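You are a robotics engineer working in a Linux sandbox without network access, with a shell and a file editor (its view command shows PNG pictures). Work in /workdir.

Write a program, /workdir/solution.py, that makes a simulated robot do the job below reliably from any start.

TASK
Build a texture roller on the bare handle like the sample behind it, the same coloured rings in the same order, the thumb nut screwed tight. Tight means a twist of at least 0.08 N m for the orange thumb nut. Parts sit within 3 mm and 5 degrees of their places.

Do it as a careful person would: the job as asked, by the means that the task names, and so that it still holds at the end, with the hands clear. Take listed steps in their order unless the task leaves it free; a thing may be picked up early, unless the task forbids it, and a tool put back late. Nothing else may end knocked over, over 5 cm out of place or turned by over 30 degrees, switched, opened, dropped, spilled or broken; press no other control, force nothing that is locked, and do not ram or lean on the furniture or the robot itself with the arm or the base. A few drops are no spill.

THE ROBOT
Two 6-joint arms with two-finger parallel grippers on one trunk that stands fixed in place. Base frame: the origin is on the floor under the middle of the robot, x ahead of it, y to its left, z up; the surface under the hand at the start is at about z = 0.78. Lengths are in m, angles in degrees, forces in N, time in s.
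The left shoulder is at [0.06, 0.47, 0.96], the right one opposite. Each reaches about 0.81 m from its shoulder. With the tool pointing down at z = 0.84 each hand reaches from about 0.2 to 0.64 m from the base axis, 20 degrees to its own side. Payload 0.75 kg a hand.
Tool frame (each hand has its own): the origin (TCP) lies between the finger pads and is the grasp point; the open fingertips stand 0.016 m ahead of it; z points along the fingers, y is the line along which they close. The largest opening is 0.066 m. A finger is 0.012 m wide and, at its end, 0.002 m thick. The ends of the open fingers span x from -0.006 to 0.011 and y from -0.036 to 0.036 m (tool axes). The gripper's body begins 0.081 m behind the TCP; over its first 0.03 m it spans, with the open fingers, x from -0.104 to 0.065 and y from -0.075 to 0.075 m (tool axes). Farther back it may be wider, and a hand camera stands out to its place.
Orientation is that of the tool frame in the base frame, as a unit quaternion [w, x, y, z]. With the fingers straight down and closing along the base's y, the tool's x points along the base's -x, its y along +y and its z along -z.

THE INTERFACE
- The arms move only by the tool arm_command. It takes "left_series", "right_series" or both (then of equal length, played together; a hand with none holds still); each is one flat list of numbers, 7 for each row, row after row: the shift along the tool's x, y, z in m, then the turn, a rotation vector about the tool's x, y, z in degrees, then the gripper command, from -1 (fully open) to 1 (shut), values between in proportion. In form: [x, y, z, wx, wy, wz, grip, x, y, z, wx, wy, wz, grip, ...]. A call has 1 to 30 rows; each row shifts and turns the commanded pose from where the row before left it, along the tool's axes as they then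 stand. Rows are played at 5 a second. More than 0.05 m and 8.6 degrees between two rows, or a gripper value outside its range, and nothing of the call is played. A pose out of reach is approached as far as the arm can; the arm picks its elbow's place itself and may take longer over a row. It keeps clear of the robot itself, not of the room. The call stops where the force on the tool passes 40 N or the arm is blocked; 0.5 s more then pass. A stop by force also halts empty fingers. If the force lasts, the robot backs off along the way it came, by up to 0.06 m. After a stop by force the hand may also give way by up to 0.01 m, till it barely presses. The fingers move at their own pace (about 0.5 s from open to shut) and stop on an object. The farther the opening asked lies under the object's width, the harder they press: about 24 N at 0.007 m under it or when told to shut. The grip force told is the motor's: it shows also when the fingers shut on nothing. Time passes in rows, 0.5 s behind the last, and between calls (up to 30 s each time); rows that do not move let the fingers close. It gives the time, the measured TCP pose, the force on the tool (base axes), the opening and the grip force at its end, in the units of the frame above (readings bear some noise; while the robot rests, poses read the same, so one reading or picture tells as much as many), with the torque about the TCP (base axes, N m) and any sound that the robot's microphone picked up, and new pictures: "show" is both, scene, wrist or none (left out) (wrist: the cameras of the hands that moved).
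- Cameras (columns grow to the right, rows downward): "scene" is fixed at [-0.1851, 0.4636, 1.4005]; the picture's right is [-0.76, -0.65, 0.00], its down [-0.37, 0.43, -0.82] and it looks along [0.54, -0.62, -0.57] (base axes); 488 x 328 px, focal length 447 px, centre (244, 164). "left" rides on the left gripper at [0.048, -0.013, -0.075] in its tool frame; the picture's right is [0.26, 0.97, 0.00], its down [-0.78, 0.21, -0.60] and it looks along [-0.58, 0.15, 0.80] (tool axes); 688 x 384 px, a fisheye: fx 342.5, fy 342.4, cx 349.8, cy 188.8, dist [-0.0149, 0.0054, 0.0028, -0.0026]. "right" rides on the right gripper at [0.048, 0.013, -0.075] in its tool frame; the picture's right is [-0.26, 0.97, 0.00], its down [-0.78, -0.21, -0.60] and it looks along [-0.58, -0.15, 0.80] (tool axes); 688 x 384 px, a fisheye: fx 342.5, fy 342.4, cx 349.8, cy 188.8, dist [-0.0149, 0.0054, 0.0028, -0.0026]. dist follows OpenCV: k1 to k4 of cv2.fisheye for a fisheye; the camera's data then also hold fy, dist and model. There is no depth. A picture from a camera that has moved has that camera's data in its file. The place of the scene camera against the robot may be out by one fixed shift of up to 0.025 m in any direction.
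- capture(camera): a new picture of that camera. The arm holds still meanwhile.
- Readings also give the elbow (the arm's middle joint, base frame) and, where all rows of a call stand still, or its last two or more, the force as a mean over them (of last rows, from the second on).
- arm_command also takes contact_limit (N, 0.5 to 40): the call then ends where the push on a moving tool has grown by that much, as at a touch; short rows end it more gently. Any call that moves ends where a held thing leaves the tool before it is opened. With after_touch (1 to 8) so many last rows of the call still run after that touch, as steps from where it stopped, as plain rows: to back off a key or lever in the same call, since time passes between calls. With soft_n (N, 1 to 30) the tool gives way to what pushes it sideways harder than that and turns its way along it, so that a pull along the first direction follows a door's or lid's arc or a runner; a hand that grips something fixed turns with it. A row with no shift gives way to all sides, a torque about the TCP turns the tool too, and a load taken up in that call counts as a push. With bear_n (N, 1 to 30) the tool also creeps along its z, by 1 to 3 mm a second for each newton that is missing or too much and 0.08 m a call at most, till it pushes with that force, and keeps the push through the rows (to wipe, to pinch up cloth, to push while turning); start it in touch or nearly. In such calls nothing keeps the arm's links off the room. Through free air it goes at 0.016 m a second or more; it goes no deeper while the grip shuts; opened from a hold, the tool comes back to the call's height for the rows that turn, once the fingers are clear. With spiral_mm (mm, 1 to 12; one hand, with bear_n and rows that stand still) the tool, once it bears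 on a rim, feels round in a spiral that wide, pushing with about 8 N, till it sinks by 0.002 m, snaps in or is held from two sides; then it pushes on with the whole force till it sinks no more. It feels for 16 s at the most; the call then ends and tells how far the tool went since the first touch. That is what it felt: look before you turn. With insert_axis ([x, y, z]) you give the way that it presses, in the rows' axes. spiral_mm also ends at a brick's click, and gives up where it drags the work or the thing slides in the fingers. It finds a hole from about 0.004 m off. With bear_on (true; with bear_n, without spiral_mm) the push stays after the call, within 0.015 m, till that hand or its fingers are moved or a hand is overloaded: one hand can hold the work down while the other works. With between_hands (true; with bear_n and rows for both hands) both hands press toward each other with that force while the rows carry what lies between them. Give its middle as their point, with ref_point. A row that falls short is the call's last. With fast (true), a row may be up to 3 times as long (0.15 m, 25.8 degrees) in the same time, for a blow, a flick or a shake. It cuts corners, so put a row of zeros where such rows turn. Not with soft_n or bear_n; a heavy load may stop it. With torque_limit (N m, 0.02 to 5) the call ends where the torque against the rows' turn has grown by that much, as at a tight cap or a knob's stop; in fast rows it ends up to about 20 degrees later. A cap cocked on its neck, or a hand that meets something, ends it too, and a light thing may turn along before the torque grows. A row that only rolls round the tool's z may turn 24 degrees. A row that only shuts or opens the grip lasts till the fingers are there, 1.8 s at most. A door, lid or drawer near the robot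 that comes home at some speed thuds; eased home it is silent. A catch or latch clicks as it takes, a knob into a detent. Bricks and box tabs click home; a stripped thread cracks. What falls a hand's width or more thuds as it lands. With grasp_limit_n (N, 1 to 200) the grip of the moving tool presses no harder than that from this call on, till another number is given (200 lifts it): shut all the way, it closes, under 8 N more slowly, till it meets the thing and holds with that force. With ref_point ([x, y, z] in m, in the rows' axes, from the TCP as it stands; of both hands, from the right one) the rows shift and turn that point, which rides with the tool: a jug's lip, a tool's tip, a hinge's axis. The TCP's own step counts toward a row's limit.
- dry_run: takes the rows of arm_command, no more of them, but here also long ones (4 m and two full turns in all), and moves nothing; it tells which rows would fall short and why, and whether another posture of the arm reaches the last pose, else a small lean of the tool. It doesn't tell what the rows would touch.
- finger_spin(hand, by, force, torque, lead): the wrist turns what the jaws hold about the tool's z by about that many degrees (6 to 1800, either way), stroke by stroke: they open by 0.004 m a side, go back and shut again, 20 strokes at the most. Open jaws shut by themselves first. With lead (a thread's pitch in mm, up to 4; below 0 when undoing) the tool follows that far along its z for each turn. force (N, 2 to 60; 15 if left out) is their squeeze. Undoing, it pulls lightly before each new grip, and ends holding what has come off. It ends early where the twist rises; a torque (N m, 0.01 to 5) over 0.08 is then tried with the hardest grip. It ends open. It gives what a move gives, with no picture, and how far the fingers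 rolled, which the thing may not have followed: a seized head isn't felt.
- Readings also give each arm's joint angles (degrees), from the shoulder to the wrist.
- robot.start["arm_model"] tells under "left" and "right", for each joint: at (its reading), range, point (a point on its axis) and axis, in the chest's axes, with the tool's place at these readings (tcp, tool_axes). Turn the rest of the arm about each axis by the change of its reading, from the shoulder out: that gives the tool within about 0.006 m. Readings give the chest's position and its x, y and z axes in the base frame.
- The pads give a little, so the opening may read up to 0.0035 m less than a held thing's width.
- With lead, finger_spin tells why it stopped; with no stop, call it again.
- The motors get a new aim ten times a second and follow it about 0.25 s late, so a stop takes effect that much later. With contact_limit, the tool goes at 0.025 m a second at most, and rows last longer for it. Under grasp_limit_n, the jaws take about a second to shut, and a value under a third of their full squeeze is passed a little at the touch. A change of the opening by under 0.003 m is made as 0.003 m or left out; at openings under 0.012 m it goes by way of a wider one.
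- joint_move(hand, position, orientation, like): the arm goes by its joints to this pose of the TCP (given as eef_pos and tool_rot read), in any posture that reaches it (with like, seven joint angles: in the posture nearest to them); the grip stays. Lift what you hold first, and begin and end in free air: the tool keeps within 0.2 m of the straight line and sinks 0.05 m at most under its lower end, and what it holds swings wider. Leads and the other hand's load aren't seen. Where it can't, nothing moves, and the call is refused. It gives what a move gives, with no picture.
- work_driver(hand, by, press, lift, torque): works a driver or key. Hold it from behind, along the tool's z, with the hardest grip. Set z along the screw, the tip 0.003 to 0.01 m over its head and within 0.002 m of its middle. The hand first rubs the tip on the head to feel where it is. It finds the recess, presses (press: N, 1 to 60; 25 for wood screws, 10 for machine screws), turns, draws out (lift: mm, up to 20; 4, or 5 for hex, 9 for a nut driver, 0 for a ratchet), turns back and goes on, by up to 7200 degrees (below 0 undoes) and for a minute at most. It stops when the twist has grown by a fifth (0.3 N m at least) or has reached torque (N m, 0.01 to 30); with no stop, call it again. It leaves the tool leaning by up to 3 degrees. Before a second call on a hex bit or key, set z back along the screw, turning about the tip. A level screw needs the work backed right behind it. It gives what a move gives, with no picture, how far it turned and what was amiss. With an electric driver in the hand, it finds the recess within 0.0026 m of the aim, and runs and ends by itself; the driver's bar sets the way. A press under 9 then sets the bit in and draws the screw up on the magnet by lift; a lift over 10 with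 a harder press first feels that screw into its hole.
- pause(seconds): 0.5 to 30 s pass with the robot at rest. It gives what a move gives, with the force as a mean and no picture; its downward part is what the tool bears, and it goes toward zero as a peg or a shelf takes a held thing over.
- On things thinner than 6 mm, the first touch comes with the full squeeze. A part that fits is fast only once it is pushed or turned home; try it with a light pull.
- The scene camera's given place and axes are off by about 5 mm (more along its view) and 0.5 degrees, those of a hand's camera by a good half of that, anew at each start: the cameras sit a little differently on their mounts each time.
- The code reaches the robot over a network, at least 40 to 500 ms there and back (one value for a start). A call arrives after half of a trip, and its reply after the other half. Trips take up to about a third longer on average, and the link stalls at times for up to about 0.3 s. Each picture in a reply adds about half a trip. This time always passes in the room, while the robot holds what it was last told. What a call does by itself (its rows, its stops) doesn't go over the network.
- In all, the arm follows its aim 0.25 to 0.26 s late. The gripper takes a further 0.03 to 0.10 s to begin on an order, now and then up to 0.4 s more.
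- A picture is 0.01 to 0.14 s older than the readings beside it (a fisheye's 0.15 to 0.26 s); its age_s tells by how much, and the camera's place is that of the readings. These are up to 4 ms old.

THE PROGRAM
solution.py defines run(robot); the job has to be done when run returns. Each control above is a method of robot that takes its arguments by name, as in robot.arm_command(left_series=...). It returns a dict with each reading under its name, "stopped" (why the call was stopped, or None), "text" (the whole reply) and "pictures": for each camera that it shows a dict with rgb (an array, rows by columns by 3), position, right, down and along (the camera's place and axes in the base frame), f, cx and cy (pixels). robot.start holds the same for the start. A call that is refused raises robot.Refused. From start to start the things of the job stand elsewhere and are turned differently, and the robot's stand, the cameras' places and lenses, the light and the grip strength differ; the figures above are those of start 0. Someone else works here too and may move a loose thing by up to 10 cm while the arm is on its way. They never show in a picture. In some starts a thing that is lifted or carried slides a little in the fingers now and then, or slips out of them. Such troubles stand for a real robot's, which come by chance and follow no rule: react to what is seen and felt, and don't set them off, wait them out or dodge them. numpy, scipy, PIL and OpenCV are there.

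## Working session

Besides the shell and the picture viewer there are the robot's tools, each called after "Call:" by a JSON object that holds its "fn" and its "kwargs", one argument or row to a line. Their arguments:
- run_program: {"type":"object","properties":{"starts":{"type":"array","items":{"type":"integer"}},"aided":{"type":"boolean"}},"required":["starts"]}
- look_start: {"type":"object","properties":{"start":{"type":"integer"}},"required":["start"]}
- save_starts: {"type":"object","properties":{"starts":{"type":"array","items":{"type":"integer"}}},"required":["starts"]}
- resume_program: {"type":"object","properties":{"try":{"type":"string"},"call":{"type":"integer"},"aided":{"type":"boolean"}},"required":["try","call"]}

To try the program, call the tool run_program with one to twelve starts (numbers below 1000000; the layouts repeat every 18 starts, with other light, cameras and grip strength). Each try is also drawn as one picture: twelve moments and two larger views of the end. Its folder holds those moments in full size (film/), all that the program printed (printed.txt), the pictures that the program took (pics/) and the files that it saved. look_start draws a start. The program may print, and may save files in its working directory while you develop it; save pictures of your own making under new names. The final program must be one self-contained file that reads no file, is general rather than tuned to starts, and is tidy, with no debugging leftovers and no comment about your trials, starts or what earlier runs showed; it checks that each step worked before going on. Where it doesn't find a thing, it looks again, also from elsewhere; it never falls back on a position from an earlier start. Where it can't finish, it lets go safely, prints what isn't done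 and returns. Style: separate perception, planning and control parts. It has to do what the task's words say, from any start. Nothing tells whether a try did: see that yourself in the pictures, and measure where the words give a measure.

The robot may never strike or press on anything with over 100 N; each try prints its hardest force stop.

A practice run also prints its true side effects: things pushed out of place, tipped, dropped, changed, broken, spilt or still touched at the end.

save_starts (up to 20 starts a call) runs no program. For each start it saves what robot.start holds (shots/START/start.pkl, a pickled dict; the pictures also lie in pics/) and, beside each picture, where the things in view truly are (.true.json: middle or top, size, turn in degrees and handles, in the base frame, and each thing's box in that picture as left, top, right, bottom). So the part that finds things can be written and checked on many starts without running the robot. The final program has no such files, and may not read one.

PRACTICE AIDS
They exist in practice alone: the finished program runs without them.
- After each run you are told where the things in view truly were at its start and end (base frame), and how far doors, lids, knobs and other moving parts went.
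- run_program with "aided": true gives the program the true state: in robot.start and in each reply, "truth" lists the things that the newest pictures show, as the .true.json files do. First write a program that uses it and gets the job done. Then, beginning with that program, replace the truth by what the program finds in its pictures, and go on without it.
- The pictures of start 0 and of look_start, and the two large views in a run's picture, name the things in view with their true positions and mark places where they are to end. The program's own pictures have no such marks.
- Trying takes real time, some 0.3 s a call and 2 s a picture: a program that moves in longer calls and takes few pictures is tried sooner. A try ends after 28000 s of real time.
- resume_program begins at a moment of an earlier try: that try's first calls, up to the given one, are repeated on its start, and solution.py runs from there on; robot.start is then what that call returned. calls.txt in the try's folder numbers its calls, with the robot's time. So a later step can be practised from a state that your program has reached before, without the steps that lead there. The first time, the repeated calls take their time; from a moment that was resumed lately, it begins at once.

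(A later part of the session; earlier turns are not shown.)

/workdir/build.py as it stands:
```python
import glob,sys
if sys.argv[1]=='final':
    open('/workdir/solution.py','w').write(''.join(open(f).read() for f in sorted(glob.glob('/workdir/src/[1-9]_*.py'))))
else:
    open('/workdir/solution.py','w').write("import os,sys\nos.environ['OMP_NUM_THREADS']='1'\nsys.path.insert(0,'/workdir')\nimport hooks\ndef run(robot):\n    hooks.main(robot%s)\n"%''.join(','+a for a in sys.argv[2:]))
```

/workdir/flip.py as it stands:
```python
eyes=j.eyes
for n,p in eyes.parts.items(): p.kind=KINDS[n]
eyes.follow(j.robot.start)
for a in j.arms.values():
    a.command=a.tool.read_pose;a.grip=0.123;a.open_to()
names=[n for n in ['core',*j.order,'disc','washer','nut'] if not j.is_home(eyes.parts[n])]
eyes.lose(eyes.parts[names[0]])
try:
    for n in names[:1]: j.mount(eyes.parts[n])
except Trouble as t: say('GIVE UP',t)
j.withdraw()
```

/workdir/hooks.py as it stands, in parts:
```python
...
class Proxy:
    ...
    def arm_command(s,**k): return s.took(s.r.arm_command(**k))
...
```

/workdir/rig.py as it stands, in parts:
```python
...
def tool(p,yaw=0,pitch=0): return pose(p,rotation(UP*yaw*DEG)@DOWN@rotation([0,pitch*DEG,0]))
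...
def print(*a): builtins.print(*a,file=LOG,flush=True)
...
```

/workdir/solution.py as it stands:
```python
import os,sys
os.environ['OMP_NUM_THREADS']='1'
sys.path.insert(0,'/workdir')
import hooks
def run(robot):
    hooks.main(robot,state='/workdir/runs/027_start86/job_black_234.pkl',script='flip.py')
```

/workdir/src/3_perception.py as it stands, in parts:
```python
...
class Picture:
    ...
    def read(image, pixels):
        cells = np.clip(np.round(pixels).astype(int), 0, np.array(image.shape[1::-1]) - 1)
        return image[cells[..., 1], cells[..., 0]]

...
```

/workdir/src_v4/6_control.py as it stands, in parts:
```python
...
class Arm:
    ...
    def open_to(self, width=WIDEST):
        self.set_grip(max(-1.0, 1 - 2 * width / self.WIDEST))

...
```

Call:
{"fn": "resume_program", "kwargs": {
  "try": "027_start86",
  "call": 247,
  "aided": true
}}

```text
start 86: the program ran to its end; ended at 1750 s after 414 calls; force stops 0; side effects: none; picture: runs/040_start86/film.png
truly, at the start (base frame, m): square core middle [0.524, 0.003, 0.822], turned -127.0 degrees; blue texture ring middle [0.518, 0.253, 0.795], turned -90.0 degrees; yellow texture ring middle [0.596, 0.173, 0.795], turned -90.0 degrees; red texture ring middle [0.44, 0.253, 0.795], turned -90.0 degrees; green texture ring middle [0.44, 0.173, 0.795], turned -90.0 degrees; black texture ring middle [0.596, 0.253, 0.795], turned -90.0 degrees; white end disc middle [0.568, -0.207, 0.799], turned -90.0 degrees; steel washer middle [0.473, -0.143, 0.798], turned -90.0 degrees; orange thumb nut middle [0.484, -0.244, 0.796], turned -126.0 degrees; bare roller handle middle [0.468, -0.003, 0.84], turned -90.0 degrees; purple texture ring middle [0.518, 0.173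, 0.795], turned -90.0 degrees; roller board middle [0.518, 0.025, 0.79], turned -90.0 degrees; sample roller middle [0.596, 0.001, 0.842], turned -90.0 degrees
truly, at the end (base frame, m): square core middle [0.469, 0.064, 0.84], turned -144.0 degrees; blue texture ring middle [0.469, 0.064, 0.818], turned -54.0 degrees; red texture ring middle [0.468, 0.063, 0.842], turned -54.0 degrees; green texture ring middle [0.468, 0.063, 0.854], turned -144.0 degrees; black texture ring middle [0.513, 0.14, 0.803], turned -130.0 degrees; white end disc middle [0.568, -0.207, 0.799], turned -90.0 degrees; steel washer middle [0.473, -0.143, 0.798], turned -90.0 degrees; orange thumb nut middle [0.484, -0.244, 0.796], turned -126.0 degrees; purple texture ring middle [0.518, 0.173, 0.795], turned -90.0 degrees
268 Trying again, as the left hand is held up.
274 Trying again, as the left hand is held up.
280 Trying again, as the left hand is held up.
341 Trying again, as the left hand is held up.
347 Trying again, as the left hand is held up.
352 Trying again, as the left hand is held up.
417 Trying again, as the left hand is held up.
423 Trying again, as the left hand is held up.
429 Trying again, as the left hand is held up.
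488 Trying again, as the left hand is held up.
494 Trying again, as the left hand is held up.
500 Trying again, as the left hand is held up.
563 Trying again, as the left hand is held up.
569 Trying again, as the left hand is held up.
575 Trying again, as the left hand is held up.
634 Trying again, as the left hand is held up.
640 Trying again, as the left hand is held up.
646 Trying again, as the left hand is held up.
646 GIVE UP the black does not go on
648 end cpu 346
```

```bash
cd /workdir; ./lg 040_start86 0 9999 " (take|deliver|thread_on|mount|stock|rolled|turned|bear|travel|settled) |find False" | head -50; python build.py dev "state='$PWD/runs/027_start85/job_washer_353.pkl'" "script='flip.py'"
```

```text
236 search black
238 find True black[board] [191.3 -94.9] z1.6 yaw-46 tilt3.9 b0.81 TRUE [-5 115] z[-3 31] yaw-130.0 tilt22
238 confirm black 0.8
241 watch False black unknown b0.00 fix0.57 TRUE [-5 115] z[-3 31] yaw-130.0 tilt22
258 find True black[board] [-6.9 115 ] z13.6 yaw-20 tilt6.0 b0.88 TRUE [-5 115] z[-3 31] yaw-130.0 tilt22
258 confirm black 0.8
260 watch True black[board] [-6.2 114.5] z12.2 yaw-20 tilt13.9 b0.88 fix0.60 TRUE [-5 115] z[-3 31] yaw-130.0 tilt22
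260 pick black
260 hold 2.1 left [516 144 818] yaw-112 lean14 -> 1.1 handle [0 0 75] yaw41 lean0 tool [475 71 881] yaw-48 lean20
264 watch True black[board] [-4.7 115.4] z8.8 yaw-16 tilt21.7 b0.91 fix0.64 TRUE [-5 115] z[-3 31] yaw-130.0 tilt22
264 hold 4.3 left [520 141 814] yaw-105 lean3 -> 1.1 handle [0 0 75] yaw41 lean0 tool [475 71 881] yaw-48 lean20
266 watch True black[board] [-4.5 115.7] z9.1 yaw-16 tilt22.0 b0.97 fix0.75 TRUE [-5 115] z[-3 31] yaw-130.0 tilt22
268 PRINT Trying again, as the left hand is held up.
268 pick black
268 hold 7.7 left [520 141 814] yaw-105 lean3 -> 1.1 handle [0 0 75] yaw41 lean0 tool [475 71 881] yaw-48 lean20
270 watch True black[board] [-4.5 115.7] z9.0 yaw-16 tilt21.6 b0.98 fix0.65 TRUE [-5 115] z[-3 31] yaw-130.0 tilt22
270 hold 7.6 left [520 141 814] yaw-105 lean2 -> 1.1 handle [0 0 75] yaw41 lean0 tool [475 71 881] yaw-48 lean20
272 watch True black[board] [-4.5 115.7] z9.0 yaw-16 tilt22.0 b0.98 fix0.74 TRUE [-5 115] z[-3 31] yaw-130.0 tilt22
274 PRINT Trying again, as the left hand is held up.
274 pick black
274 hold 11.7 left [520 141 814] yaw-105 lean3 -> 1.1 handle [0 0 75] yaw42 lean0 tool [475 71 881] yaw-48 lean20
276 watch True black[board] [-4.6 115.7] z8.9 yaw-15 tilt21.7 b0.96 fix0.67 TRUE [-5 115] z[-3 31] yaw-130.0 tilt22
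276 hold 11.7 left [520 141 814] yaw-105 lean2 -> 1.1 handle [0 0 75] yaw42 lean0 tool [475 71 881] yaw-48 lean20
278 watch True black[board] [-4.5 115.7] z9.1 yaw-16 tilt22.0 b0.94 fix0.75 TRUE [-5 115] z[-3 31] yaw-130.0 tilt22
280 PRINT Trying again, as the left hand is held up.
280 search black
308 find True black[board] [182.4 -103.9] z14.1 yaw155 tilt91.1 b0.98 TRUE [-5 115] z[-3 31] yaw-130.0 tilt22
308 confirm black 0.8
310 watch False black unknown b0.00 fix0.57 TRUE [-5 115] z[-3 31] yaw-130.0 tilt22
313 find True black[board] [181.2 -108.2] z13.9 yaw-157 tilt90.9 b0.75 TRUE [-5 115] z[-3 31] yaw-130.0 tilt22
313 confirm black 0.66
316 watch False black unknown b0.00 fix0.55 TRUE [-5 115] z[-3 31] yaw-130.0 tilt22
321 find True black[board] [199.5 -106.7] z5.7 yaw26 tilt4.6 b0.71 TRUE [-5 115] z[-3 31] yaw-130.0 tilt22
321 confirm black 0.66
324 watch False black unknown b0.00 fix0.55 TRUE [-5 115] z[-3 31] yaw-130.0 tilt22
333 find True black[board] [-5.5 115.6] z8.5 yaw-41 tilt13.0 b0.92 TRUE [-5 115] z[-3 31] yaw-130.0 tilt22
333 confirm black 0.66
335 watch True black[board] [-5.5 115.2] z10.3 yaw-40 tilt16.7 b1.01 fix0.59 TRUE [-5 115] z[-3 31] yaw-130.0 tilt22
335 pick black
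335 hold 9.9 left [515 144 816] yaw-49 lean32 -> 3.0 handle [0 0 75] yaw-48 lean0 tool [473 72 881] yaw-48 lean30
338 watch True black[board] [-4.8 115.4] z8.6 yaw-37 tilt21.8 b1.34 fix0.59 TRUE [-5 115] z[-3 31] yaw-130.0 tilt22
338 hold 18.7 left [515 144 815] yaw-51 lean35 -> 7.9 handle [0 0 75] yaw-48 lean0 tool [472 75 882] yaw-48 lean40
340 watch True black[board] [-4.9 115.5] z8.6 yaw-37 tilt21.9 b1.14 fix0.65 TRUE [-5 115] z[-3 31] yaw-130.0 tilt22
341 PRINT Trying again, as the left hand is held up.
341 pick black
341 hold 20.5 left [515 144 815] yaw-51 lean35 -> 7.9 handle [0 0 75] yaw-48 lean0 tool [472 75 882] yaw-48 lean40
343 watch True black[board] [-4.9 115.4] z8.9 yaw-37 tilt22.1 b1.36 fix0.59 TRUE [-5 115] z[-3 31] yaw-130.0 tilt22
343 hold 20.8 left [515 143 815] yaw-50 lean34 -> 7.9 handle [0 0 75] yaw-48 lean0 tool [472 74 881] yaw-48 lean40
345 watch True black[board] [-4.9 115.5] z8.7 yaw-37 tilt22.1 b1.09 fix0.63 TRUE [-5 115] z[-3 31] yaw-130.0 tilt22
347 PRINT Trying again, as the left hand is held up.
```

Call:
{"fn": "resume_program", "kwargs": {
  "try": "027_start85",
  "call": 367,
  "aided": true
}}

```text
start 85: the program ran to its end; ended at 717 s after 81 calls; force stops 0; side effects: none; picture: runs/041_start85/film.png
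truly, at the start (base frame, m): square core middle [0.353, -0.067, 0.822], turned 92.0 degrees; blue texture ring middle [0.468, 0.303, 0.795], turned -90.0 degrees; yellow texture ring middle [0.546, 0.223, 0.795], turned -90.0 degrees; red texture ring middle [0.39, 0.303, 0.795], turned -90.0 degrees; green texture ring middle [0.39, 0.223, 0.795], turned -90.0 degrees; black texture ring middle [0.546, 0.303, 0.795], turned -90.0 degrees; white end disc middle [0.518, -0.157, 0.799], turned -90.0 degrees; steel washer middle [0.423, -0.093, 0.798], turned -90.0 degrees; orange thumb nut middle [0.527, -0.227, 0.787], turned 23.0 degrees; purple texture ring middle [0.468, 0.223, 0.795], turned -90.0 degrees; sample roller middle [0.546, 0.051, 0.842], turned -90.0 degrees; bare roller handle middle [0.418, 0.047, 0.84], turned -90.0 degrees; roller board middle [0.468, 0.075, 0.79], turned -90.0 degrees; black marker middle [0.653, -0.198, 0.788], turned -137.0 degrees; ochre paint tube cap middle [0.713, -0.14, 0.799], turned 118.0 degrees; black ink pad lid middle [0.693, -0.024, 0.794], turned -138.0 degrees
truly, at the end (base frame, m): blue texture ring middle [0.415, 0.116, 0.818], turned -140.0 degrees; yellow texture ring middle [0.415, 0.116, 0.83], turned -140.0 degrees; red texture ring middle [0.415, 0.116, 0.842], turned -140.0 degrees; green texture ring middle [0.415, 0.116, 0.854], turned -140.0 degrees; black texture ring middle [0.415, 0.116, 0.866], turned -140.0 degrees; white end disc middle [0.416, 0.116, 0.875], turned -91.0 degrees; steel washer middle [0.416, 0.116, 0.879], turned -94.0 degrees; orange thumb nut middle [0.527, -0.227, 0.787], turned 23.0 degrees; purple texture ring middle [0.467, 0.223, 0.795], turned -91.0 degrees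; bare roller handle middle [0.415, 0.049, 0.84], turned -91.0 degrees; roller board middle [0.465, 0.075, 0.79], turned -91.0 degrees; sample roller middle [0.543, 0.051, 0.842], turned -90.0 degrees
434 end cpu 16
```

```bash
cd /workdir; ./lg 041_start85 0 9999 " (take|deliver|thread_on|mount|stock|rolled|turned|bear|travel|settled) |find False" | head -50
```

```text
355 search washer
357 find True washer[board] [-54.8 -155.5] z7.9 yaw0 tilt0.0 b0.94 TRUE [-54 -155] z[-2 14] yaw-100.0 tilt27
357 confirm washer 0.8
359 watch True washer[board] [-52.5 -155.5] z0.1 yaw0 tilt0.1 b0.81 fix0.60 TRUE [-54 -155] z[-2 14] yaw-100.0 tilt27
361 find True washer[board] [-52 -155.6] z0.0 yaw0 tilt0.1 b0.88 TRUE [-54 -155] z[-2 14] yaw-100.0 tilt27
361 confirm washer 0.8
363 watch True washer[board] [-52.3 -155.4] z0.0 yaw-0 tilt0.1 b0.84 fix0.61 TRUE [-54 -155] z[-2 14] yaw-100.0 tilt27
363 pick washer
363 hold 6.4 right [417 -79 805] yaw104 lean0 -> 4.9 board [-96 -72 0] yaw-120 lean0 tool [378 0 805] yaw-16 lean0
366 watch True washer[board] [-53.4 -155.5] z1.9 yaw3 tilt25.0 b0.95 fix0.67 TRUE [-54 -155] z[-2 14] yaw-100.0 tilt27
366 hold 7.4 left [415 -82 808] yaw-46 lean25 -> 0.2 handle [0 0 95] yaw0 lean0 tool [425 109 901] yaw-45 lean0
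370 watch True washer[board] [-54.2 -155.3] z4.3 yaw3 tilt28.2 b0.96 fix0.71 TRUE [-54 -155] z[-2 14] yaw-100.0 tilt27
370 hold 3.2 left [414 -81 809] yaw-45 lean28 -> 0.3 handle [0 0 95] yaw0 lean0 tool [424 110 899] yaw-45 lean0
372 watch True washer[board] [-54 -155.6] z4.5 yaw2 tilt27.9 b1.12 fix0.71 TRUE [-54 -155] z[-2 14] yaw-100.0 tilt27
389 shut 18.6
389 set_aside washer
389 set_down washer [-96 240 0] yaw30 lean0
392 watch True washer[left] [-94.7 237.8] z33.8 yaw30 tilt0.7 inhand[2.5 0.1 15.2] b1.05 fix0.74 TRUE [-93 238] z[33 38] yaw-65.0 tilt4
397 pick washer
397 hold 1.6 left [382 311 807] yaw-16 lean0 -> 0.2 handle [0 0 95] yaw0 lean0 tool [425 109 901] yaw-45 lean0
399 watch True washer[board] [-97.1 240.6] z0.3 yaw30 tilt0.0 b1.02 fix0.76 TRUE [-94 241] z[0 3] yaw-65.0 tilt0
399 hold 1.3 left [382 311 807] yaw-16 lean0 -> 0.2 handle [0 0 95] yaw0 lean0 tool [425 108 901] yaw-46 lean0
401 watch True washer[board] [-96.7 240.5] z-0.1 yaw30 tilt0.2 b1.04 fix0.76 TRUE [-94 241] z[0 3] yaw-65.0 tilt0
405 shut 18.6
407 watch True washer[left] [-45.5 39.7] z127.8 yaw1 tilt0.8 axle[4.8 -0.8] inhand[1.9 0.1 16.3] b1.08 fix0.62 TRUE [-45 40] z[128 131] yaw-94.0 tilt0
415 watch True washer[left] [-49.4 39.7] z106.0 yaw1 tilt0.4 axle[0.9 -0.9] inhand[1.9 0.2 16.3] b0.96 fix0.67 TRUE [-49 40] z[106 110] yaw-94.0 tilt1
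428 watch True washer[left] [-50.1 40.6] z92.9 yaw1 tilt0.4 axle[0.2 0 ] inhand[1.9 0.2 16.4] b0.73 fix0.64 TRUE [-50 41] z[93 97] yaw-94.0 tilt1
431 watch True washer[handle] [-50.1 40.6] z88.5 yaw1 tilt1.8 axle[0.1 -0 ] b0.94 fix0.70 TRUE [-49 41] z[88 91] yaw-94.0 tilt0
431 MOUNTED washer[handle] [-50.1 40.6] z88.5 yaw1 tilt1.8 axle[0.1 -0 ] TRUE [-49 41] z[88 91] yaw-94.0 tilt0 cpu 16
431 withdraw
434 PRINT end cpu 16
```

```bash
cd /workdir; awk '($1>=262&&$1<=282)||($1>=336&&$1<=353)' runs/040_start86/steps.txt | cut -c1-110; echo; awk '($1>=277&&$1<=289)' runs/027_start86/steps.txt | cut -c1-110; python - <<'E'
import cv2,numpy as np
ims=[cv2.imread(f'runs/040_start86/o0{n}_black.jpg') for n in (264,266,338,340)]
cv2.imwrite('v/m.jpg',cv2.resize(np.vstack([np.hstack(ims[:2]),np.hstack(ims[2:])]),None,fx=.75,fy=.75))
E
```

```text
268 left [ 1.5 -0.4  6.1] lag [-0.1 -0.2  0.8] F [9.2, -6.6, -3.4]
269 left [ 4.4 -0.8 62.6] lag [ -3.9   0.6 -17.6] F [2.3, -2.0, 2.9]
271 left [ 0.6 -1.3 27.1] lag [ -4.3   1.6 -17.8] F [2.2, -2.1, 3.6]
274 left [ 0.7 -1.1  4.9] lag [ 0.1  0.  -0.2] F [0.6, -0.7, -3.4]
275 left [ 3.6 -1.5 62.5] lag [ -3.2   1.3 -17.4] F [3.8, -1.9, 3.3]
277 left [ 1.7 -0.5 25.8] lag [ -4.8   1.8 -16.8] F [3.6, -1.9, 2.5]
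280 left [-0.3 -0.6  4.1] lag [ 0.   0.1 -0.1] F [-2.2, 1.6, -4.4]
281 left [-49.   11.3 159. ] lag [-1.6 -0.7 -2.4] F [11.6, -10.6, 1.3]
337 left [ 3.5 -4.8 64.9] lag [ -2.6   3.4 -17.8] F [1.5, 0.0, 3.3]
339 left [ 5.4  1.2 27.6] lag [ -6.4   1.6 -17.5] F [1.2, -0.1, 3.3]
341 left [4.  2.1 5. ] lag [-0.5 -0.2  0.5] F [3.1, -3.2, -6.0]
342 left [ 5.2  0.2 42.6] lag [ -4.6  -0.3 -17.3] F [1.7, -1.8, 3.8]
344 left [ 1.5 -0.3  7.2] lag [ -5.9   0.4 -18. ] F [0.5, -1.2, 3.8]
347 left [2.1 0.4 4.7] lag [-0.5  0.1 -0.3] F [5.9, -4.8, -4.1]
348 left [ 4.  -2.1 63.5] lag [ -3.4   2.  -18. ] F [1.3, -2.1, 3.3]
350 left [ 1.9  4.  24.4] lag [ -5.9  -0.8 -16.8] F [0.2, 0.3, 3.7]
352 left [2.6 3.3 4.9] lag [-0.4 -0.2 -0.3] F [5.7, -5.0, -5.6]
353 left [-54.3  11.2 148.1] lag [  0.9  -1.  -11.7] F [-10.3, 8.8, -3.8]

279 left [4.3 1.3 6.4] lag [ 2.9 -1.5 12.6] F [3.4, -2.0, -4.6]
280 left [ 1.  -1.1 49.7] lag [-1.   1.1 -4.7] F [1.3, -0.8, 3.3]
282 left [-1.9 -2.2 26.8] lag [ 1.1  4.1 -5.9] F [1.3, -1.2, 4.0]
284 left [-0.   0.   6.2] lag [ 0.6  3.3 -4.7] F [0.5, -0.7, 2.5]
286 left [-0.7  0.9  1.2] lag [ 1.2  2.1 -4.2] F [-1.5, 0.5, 2.9]
287 left [-0.8  1.2  0.3] lag [ 1.7  1.1 -4.3] F [-7.1, 5.5, 6.3]
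288 left [-0.3  0.9  0.4] lag [ 1.8  0.5 -4.5] F [-5.6, 4.7, 4.4]
```

View /workdir/v/m.jpg

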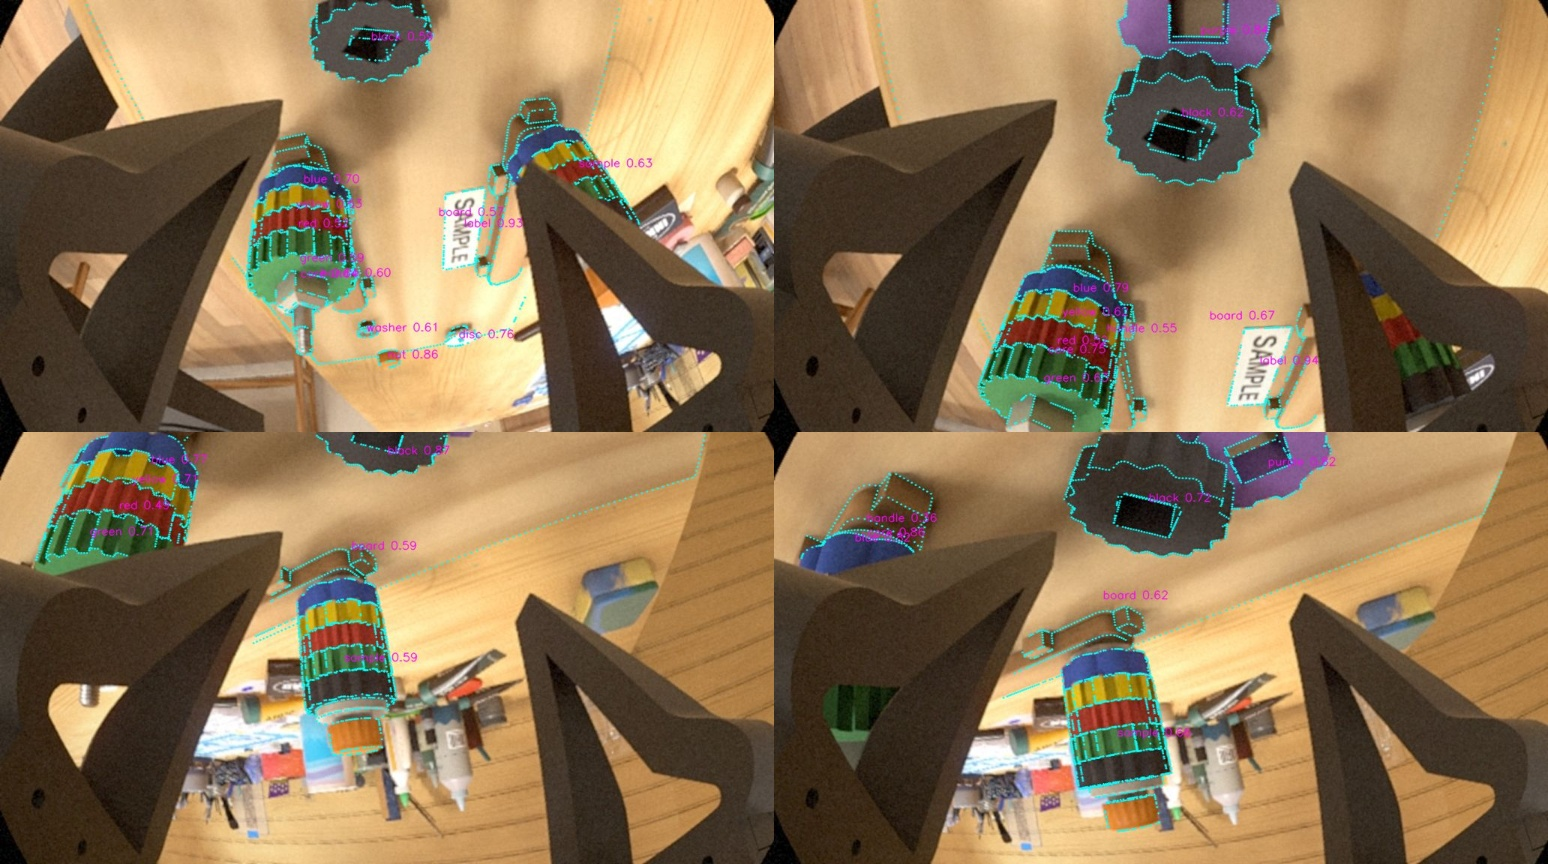

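```bash
cd /workdir; python - <<'E'
s=open('flip.py').read()
s=s.replace("    a.command=a.tool.read_pose;a.grip=0.123;a.open_to()","    a.command=a.tool.read_pose;st=j.robot.start\n    j.robot.r.joint_move(hand=a.hand,position=list(map(float,st[a.hand+'_eef_pos'])),orientation=list(map(float,st[a.hand+'_tool_rot'])))\nfor a in j.arms.values():\n    a.grip=0.123;a.open_to()")
open('flip.py','w').write(s)
E
python build.py dev "state='$PWD/runs/027_start86/job_black_234.pkl'" "script='flip.py'"
```

```text
(no output)
```

Call:
{"fn": "resume_program", "kwargs": {
  "try": "027_start86",
  "call": 247,
  "aided": true
}}

```text
start 86: the program ran to its end; ended at 703 s after 102 calls; force stops 0; side effects: none; picture: runs/042_start86/film.png
truly, at the start (base frame, m): square core middle [0.524, 0.003, 0.822], turned -127.0 degrees; blue texture ring middle [0.518, 0.253, 0.795], turned -90.0 degrees; yellow texture ring middle [0.596, 0.173, 0.795], turned -90.0 degrees; red texture ring middle [0.44, 0.253, 0.795], turned -90.0 degrees; green texture ring middle [0.44, 0.173, 0.795], turned -90.0 degrees; black texture ring middle [0.596, 0.253, 0.795], turned -90.0 degrees; white end disc middle [0.568, -0.207, 0.799], turned -90.0 degrees; steel washer middle [0.473, -0.143, 0.798], turned -90.0 degrees; orange thumb nut middle [0.484, -0.244, 0.796], turned -126.0 degrees; bare roller handle middle [0.468, -0.003, 0.84], turned -90.0 degrees; purple texture ring middle [0.518, 0.173, 0.795], turned -90.0 degrees; roller board middle [0.518, 0.025, 0.79], turned -90.0 degrees; sample roller middle [0.596, 0.001, 0.842], turned -90.0 degrees
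truly, at the end (base frame, m): square core middle [0.468, 0.065, 0.84], turned -140.0 degrees; blue texture ring middle [0.468, 0.065, 0.818], turned -50.0 degrees; yellow texture ring middle [0.468, 0.065, 0.83], turned -50.0 degrees; red texture ring middle [0.468, 0.064, 0.842], turned -50.0 degrees; green texture ring middle [0.468, 0.064, 0.854], turned -140.0 degrees; black texture ring middle [0.468, 0.065, 0.866], turned 130.0 degrees; white end disc middle [0.568, -0.207, 0.799], turned -90.0 degrees; steel washer middle [0.473, -0.143, 0.798], turned -90.0 degrees; orange thumb nut middle [0.484, -0.244, 0.796], turned -126.0 degrees; purple texture ring middle [0.518, 0.174, 0.795], turned -90.0 degrees
334 end cpu 33
```

```bash
cd /workdir; ./lg 042_start86 0 9999 " (take|deliver|thread_on|mount|stock|rolled|turned|bear|travel) |find False" | head -50; sed -n 1,12p runs/042_start86/steps.txt | cut -c1-110
```

```text
236 search black
254 find True black[board] [-5.6 115.5] z9.9 yaw-42 tilt9.0 b0.88 TRUE [-5 115] z[-3 31] yaw-130.0 tilt22
254 confirm black 0.8
256 watch True black[board] [-5.9 114.9] z11.0 yaw-40 tilt17.6 b1.01 fix0.61 TRUE [-5 115] z[-3 31] yaw-130.0 tilt22
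256 pick black
256 hold 2.6 left [518 142 817] yaw-130 lean3 -> 1.1 handle [0 0 75] yaw41 lean0 tool [475 71 881] yaw-48 lean20
260 watch True black[board] [-4.6 115.6] z8.8 yaw-37 tilt22.0 b1.22 fix0.58 TRUE [-5 115] z[-3 31] yaw-130.0 tilt22
260 hold 21.6 left [515 144 815] yaw-50 lean34 -> 7.9 handle [0 0 75] yaw-49 lean0 tool [472 75 882] yaw-48 lean40
263 watch True black[board] [-5 115.5] z8.8 yaw-37 tilt22.1 b1.05 fix0.62 TRUE [-5 115] z[-3 31] yaw-130.0 tilt22
263 hold 18.9 left [515 144 815] yaw-50 lean35 -> 8.0 handle [0 0 75] yaw-49 lean0 tool [472 75 882] yaw-48 lean40
265 watch True black[board] [-4.8 115.5] z8.6 yaw-37 tilt22.0 b1.11 fix0.64 TRUE [-5 115] z[-3 31] yaw-130.0 tilt22
265 settled 0 [-0.6 -1.2 7.2] q[44 34 91 -39 32 22]
270 settled 4 [-0.2 1 0.5] q[44 37 91 -44 30 27]
271 shut 43.7
271 set_aside black
271 set_down black [-96 240 0] yaw-135 lean0
274 watch True black[left] [-98.2 240.6] z21.7 yaw-135 tilt0.8 inhand[7 -0.1 19.2] b1.26 fix0.74 TRUE [-98 240] z[20 33] yaw135.0 tilt1
274 settled 0 [-2.2 0.6 6.7] q[15 38 88 29 81 -137]
278 settled 3 [0.8 -0.1 0.7] q[15 41 88 30 78 -139]
279 pick black
279 hold 0.7 left [430 268 807] yaw-44 lean10 -> 0.4 handle [0 0 75] yaw-139 lean0 tool [477 69 882] yaw-48 lean10
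282 watch True black[board] [-95.6 238.5] z0.5 yaw-135 tilt0.2 b1.27 fix0.52 TRUE [-95 239] z[0 12] yaw135.0 tilt0
282 hold 0.7 left [430 266 807] yaw-44 lean10 -> 0.4 handle [0 0 75] yaw-139 lean0 tool [477 69 882] yaw-48 lean10
284 watch True black[board] [-95.8 238.5] z0.6 yaw-135 tilt0.2 b1.26 fix0.59 TRUE [-95 239] z[0 12] yaw135.0 tilt0
284 settled 0 [-0.4 0.1 6 ] q[30 21 110 0 41 -21]
289 settled 4 [0.1 0.3 -2.2] q[30 23 111 1 38 -22]
290 shut 43.7
292 watch True black[left] [-49.8 42 ] z116.6 yaw-139 tilt0.4 axle[0.3 1.3] inhand[4.1 0 17.6] b1.24 fix0.58 TRUE [-51 42] z[117 130] yaw131.0 tilt1
301 settled 8 [0.7 -0.5 -0.3] q[46 43 52 -3 76 -6]
302 watch True black[left] [-48.3 40.9] z106.8 yaw-139 tilt0.3 axle[1.8 0.2] inhand[4.2 0 17.6] b1.22 fix0.59 TRUE [-50 40] z[107 120] yaw131.0 tilt0
305 settled 3 [-0.3 -0.2 0.7] q[46 43 52 -3 77 -6]
306 watch True black[left] [-49.7 40.6] z111.0 yaw-138 tilt0.1 axle[0.4 -0.1] inhand[4.1 -0 17.5] b1.24 fix0.58 TRUE [-51 39] z[112 124] yaw132.0 tilt1
328 settled 22 [-0.6 0.5 -0.9] q[46 44 57 -3 71 -6]
329 watch True black[left] [-50.8 41 ] z74.3 yaw-138 tilt0.2 axle[-0.8 0.3] inhand[4.3 -0 17.4] b1.13 fix0.67 TRUE [-51 40] z[75 87] yaw132.0 tilt0
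332 watch True black[handle] [-49.7 40.1] z70.4 yaw40 tilt0.3 axle[-0.2 0.2] b1.10 fix0.60 TRUE [-50 40] z[71 83] yaw130.0 tilt0
332 MOUNTED black[handle] [-49.7 40.1] z70.4 yaw40 tilt0.3 axle[-0.2 0.2] TRUE [-50 40] z[71 83] yaw130.0 tilt0 cpu 33
332 withdraw
334 PRINT end cpu 33
267 left [-0.7  1.6  0.7] lag [ 1.4 -3.2  6.4] F [-2.8, 4.1, 2.8]
268 left [-0.7  1.5  0.7] lag [ 1.7 -4.2  5.5] F [-5.7, 7.3, 6.1]
269 left [-0.5  1.3  0.7] lag [ 1.9 -5.   5.4] F [-6.6, 7.7, 5.5]
270 left [-0.2  1.   0.5] lag [ 2.  -5.6  4.6] F [-6.0, 6.1, 6.3]
276 left [-0.   0.8  3.4] lag [ 1.4 -2.6  3.4] F [-0.6, 1.0, 3.0]
277 left [1.4 0.5 1.6] lag [ 0.1 -2.8  2.7] F [1.3, 1.2, 2.6]
278 left [ 0.8 -0.1  0.7] lag [-0.2 -2.5  2.6] F [-0.5, 0.3, 5.5]
286 left [-2.4 -0.7 -0.8] lag [ 4.4 -0.6  4.5] F [-3.4, 1.7, 1.3]
287 left [-1.8  0.2 -1.3] lag [ 5.6 -1.   5.1] F [-5.0, 1.8, 2.5]
288 left [-0.7  2.3 -2.3] lag [ 5.6 -3.1  6. ] F [-6.5, 3.5, 1.9]
289 left [ 0.1  0.3 -2.2] lag [ 5.4 -2.7  5.9] F [-6.8, 3.9, 2.0]
294 left [0.5 0.7 1.8] lag [ 0.6 -1.8  7.4] F [3.6, -3.5, 3.6]
```

```bash
cd /workdir; grep -rhi "out of reach" runs/*/log.txt runs/*/printed.txt | cut -c1-260 | sed -E 's/^ *[0-9]+ +[0-9]+ +//' | sort | uniq -c | sort -rn | head -5; python build.py final; wc -l solution.py; python -m pyflakes solution.py 2>/dev/null; awk 'length>120' solution.py; grep -nE "start[0-9]|trial|debug|practice|TODO" solution.py; sed -n 1,40p solution.py
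```

```text
      2 TEXT right hand out of reach, approached as far as the arm can: row 1 (row 1: the arm would meet the robot's body; short by 0.003 m and 1.0 degrees)
      1 TEXT right hand out of reach, approached as far as the arm can: row 4 (row 4: the arm is stretched; short by 0.012 m and 0.0 degrees)
      1 TEXT right hand out of reach, approached as far as the arm can: row 1 (row 1: the arm would meet the robot's body; short by 0.004 m and 0.0 degrees)
      1 TEXT right hand out of reach, approached as far as the arm can: row 1 (row 1: the arm would meet the robot's body; short by 0.003 m and 0.0 degrees)
      1 TEXT right hand out of reach, approached as far as the arm can: row 1 (row 1: the arm is stretched; short by 0.033 m and 0.0 degrees)
2120 solution.py
"""Builds a texture roller like the sample: core, five rings, end disc, washer and thumb nut.

Perception fits models of the fixture and the parts to the wrist pictures, and learns each
arm's joint errors on the way. Planning chooses hands, grasps, hand-over spots and routes.
Control moves the arms by their readings. The job strings the steps together and checks each.
"""
from contextlib import contextmanager
from functools import cache, cached_property, partial
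from itertools import chain, islice, product
from typing import NamedTuple

import cv2
import numpy as np
from scipy.spatial.transform import Rotation

MM = 1e-3
DEG = np.pi / 180
HANDS = ('left', 'right')
UP = np.array([0.0, 0.0, 1.0])
DOWNWARD = np.diag([-1.0, 1.0, -1.0])


class Trouble(Exception):
    """A step did not work."""


# ----------------------------------------------------------------------------
# Geometry
# ----------------------------------------------------------------------------

def skew(v):
    return np.array([[0, -v[2], v[1]], [v[2], 0, -v[0]], [-v[1], v[0], 0]])


def rotation(vector):
    return cv2.Rodrigues(np.array(vector, float))[0]


def rotation_vector(R):
    return Rotation.from_matrix(R).as_rotvec()
```

```bash
cd /workdir; grep -rli "out of reach" runs/*/log.txt runs/*/printed.txt; cp solution.py cand_v5.py; cat > solution.py <<'E'
import numpy as np
def run(robot):
    def go(rows):
        r=robot.arm_command(right_series=np.ravel(rows).tolist());print(r['right_eef_pos'],r['stopped'],[l for l in r['text'].split('\n') if 'reach' in l or 'command' in l])
    print(robot.start['right_eef_pos'])
    go([[0,0,0,0,0,0,-1]]*2)
    go([[-.03,0,0,0,0,0,-1]]*14)
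    go([[0,0,0,0,0,0,-1]]*2)
    go([[.03,0,0,0,0,0,-1]]*2)
    go([[.03,0,0,0,0,0,-1]]*2)
    go([[.03,0,0,0,0,0,-1]]*4)
    go([[0,0,0,0,0,0,-1]]*2)
E
```

```text
runs/012_start1/log.txt
runs/016_start1/log.txt
runs/016_start1/printed.txt
```

Call:
{"fn": "run_program", "kwargs": {
  "starts": [0],
  "aided": true
}}

```text
start 0: the program ran to its end; ended at 9 s after 7 calls; force stops 0; side effects: none; picture: runs/043_start0/film.png
truly, at the start (base frame, m): square core middle [0.266, -0.146, 0.822], turned -45.0 degrees; blue texture ring middle [0.368, 0.203, 0.795], turned -90.0 degrees; yellow texture ring middle [0.446, 0.123, 0.795], turned -90.0 degrees; red texture ring middle [0.29, 0.203, 0.795], turned -90.0 degrees; green texture ring middle [0.29, 0.123, 0.795], turned -90.0 degrees; black texture ring middle [0.446, 0.203, 0.795], turned -90.0 degrees; white end disc middle [0.418, -0.257, 0.799], turned -90.0 degrees; steel washer middle [0.323, -0.193, 0.798], turned -90.0 degrees; orange thumb nut middle [0.349, -0.396, 0.787], turned -26.0 degrees; bare roller handle middle [0.318, -0.053, 0.84], turned -90.0 degrees; sample roller middle [0.446, -0.049, 0.842], turned -90.0 degrees; roller board middle [0.368, -0.025, 0.79], turned -90.0 degrees; purple texture ring middle [0.368, 0.123, 0.795], turned -90.0 degrees; black marker middle [0.553, -0.298, 0.788], turned -137.0 degrees; black ink pad lid middle [0.593, -0.124, 0.794], turned -138.0 degrees; black ink pad middle [0.593, -0.124, 0.787], turned -138.0 degrees
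truly, at the end (base frame, m): square core middle [0.266, -0.146, 0.822], turned -45.0 degrees; blue texture ring middle [0.368, 0.203, 0.795], turned -90.0 degrees; yellow texture ring middle [0.446, 0.123, 0.795], turned -90.0 degrees; red texture ring middle [0.29, 0.203, 0.795], turned -90.0 degrees; green texture ring middle [0.29, 0.123, 0.795], turned -90.0 degrees; black texture ring middle [0.446, 0.203, 0.795], turned -90.0 degrees; white end disc middle [0.418, -0.257, 0.799], turned -90.0 degrees; steel washer middle [0.323, -0.193, 0.798], turned -90.0 degrees; orange thumb nut middle [0.349, -0.396, 0.787], turned -26.0 degrees; bare roller handle middle [0.318, -0.053, 0.84], turned -90.0 degrees; sample roller middle [0.446, -0.049, 0.842], turned -90.0 degrees; roller board middle [0.368, -0.025, 0.79], turned -90.0 degrees; purple texture ring middle [0.368, 0.123, 0.795], turned -90.0 degrees; black ink pad lid middle [0.593, -0.124, 0.794], turned -138.0 degrees; black marker middle [0.553, -0.298, 0.788], turned -137.0 degrees; black ink pad middle [0.593, -0.124, 0.787], turned -138.0 degrees
[0.3147, -0.2749, 1.114]
[0.3148, -0.2748, 1.114] None []
[0.5104, -0.2733, 1.1109] None ['right hand out of reach, approached as far as the arm can: row 7 (row 7: joint 5 at its end (1 is at the shoulder); short by 0.014 m and 0.0 degrees)']
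[0.5107, -0.2731, 1.1134] None []
[0.455, -0.2746, 1.109] None []
[0.3946, -0.2733, 1.1109] None []
[0.2737, -0.2746, 1.1117] None []
[0.2733, -0.275, 1.1108] None []
```

```bash
cd /workdir; python build.py final; cmp solution.py cand_v5.py; python -c "import ast;ast.parse(open('solution.py').read())"
```

```text
(no output)
```

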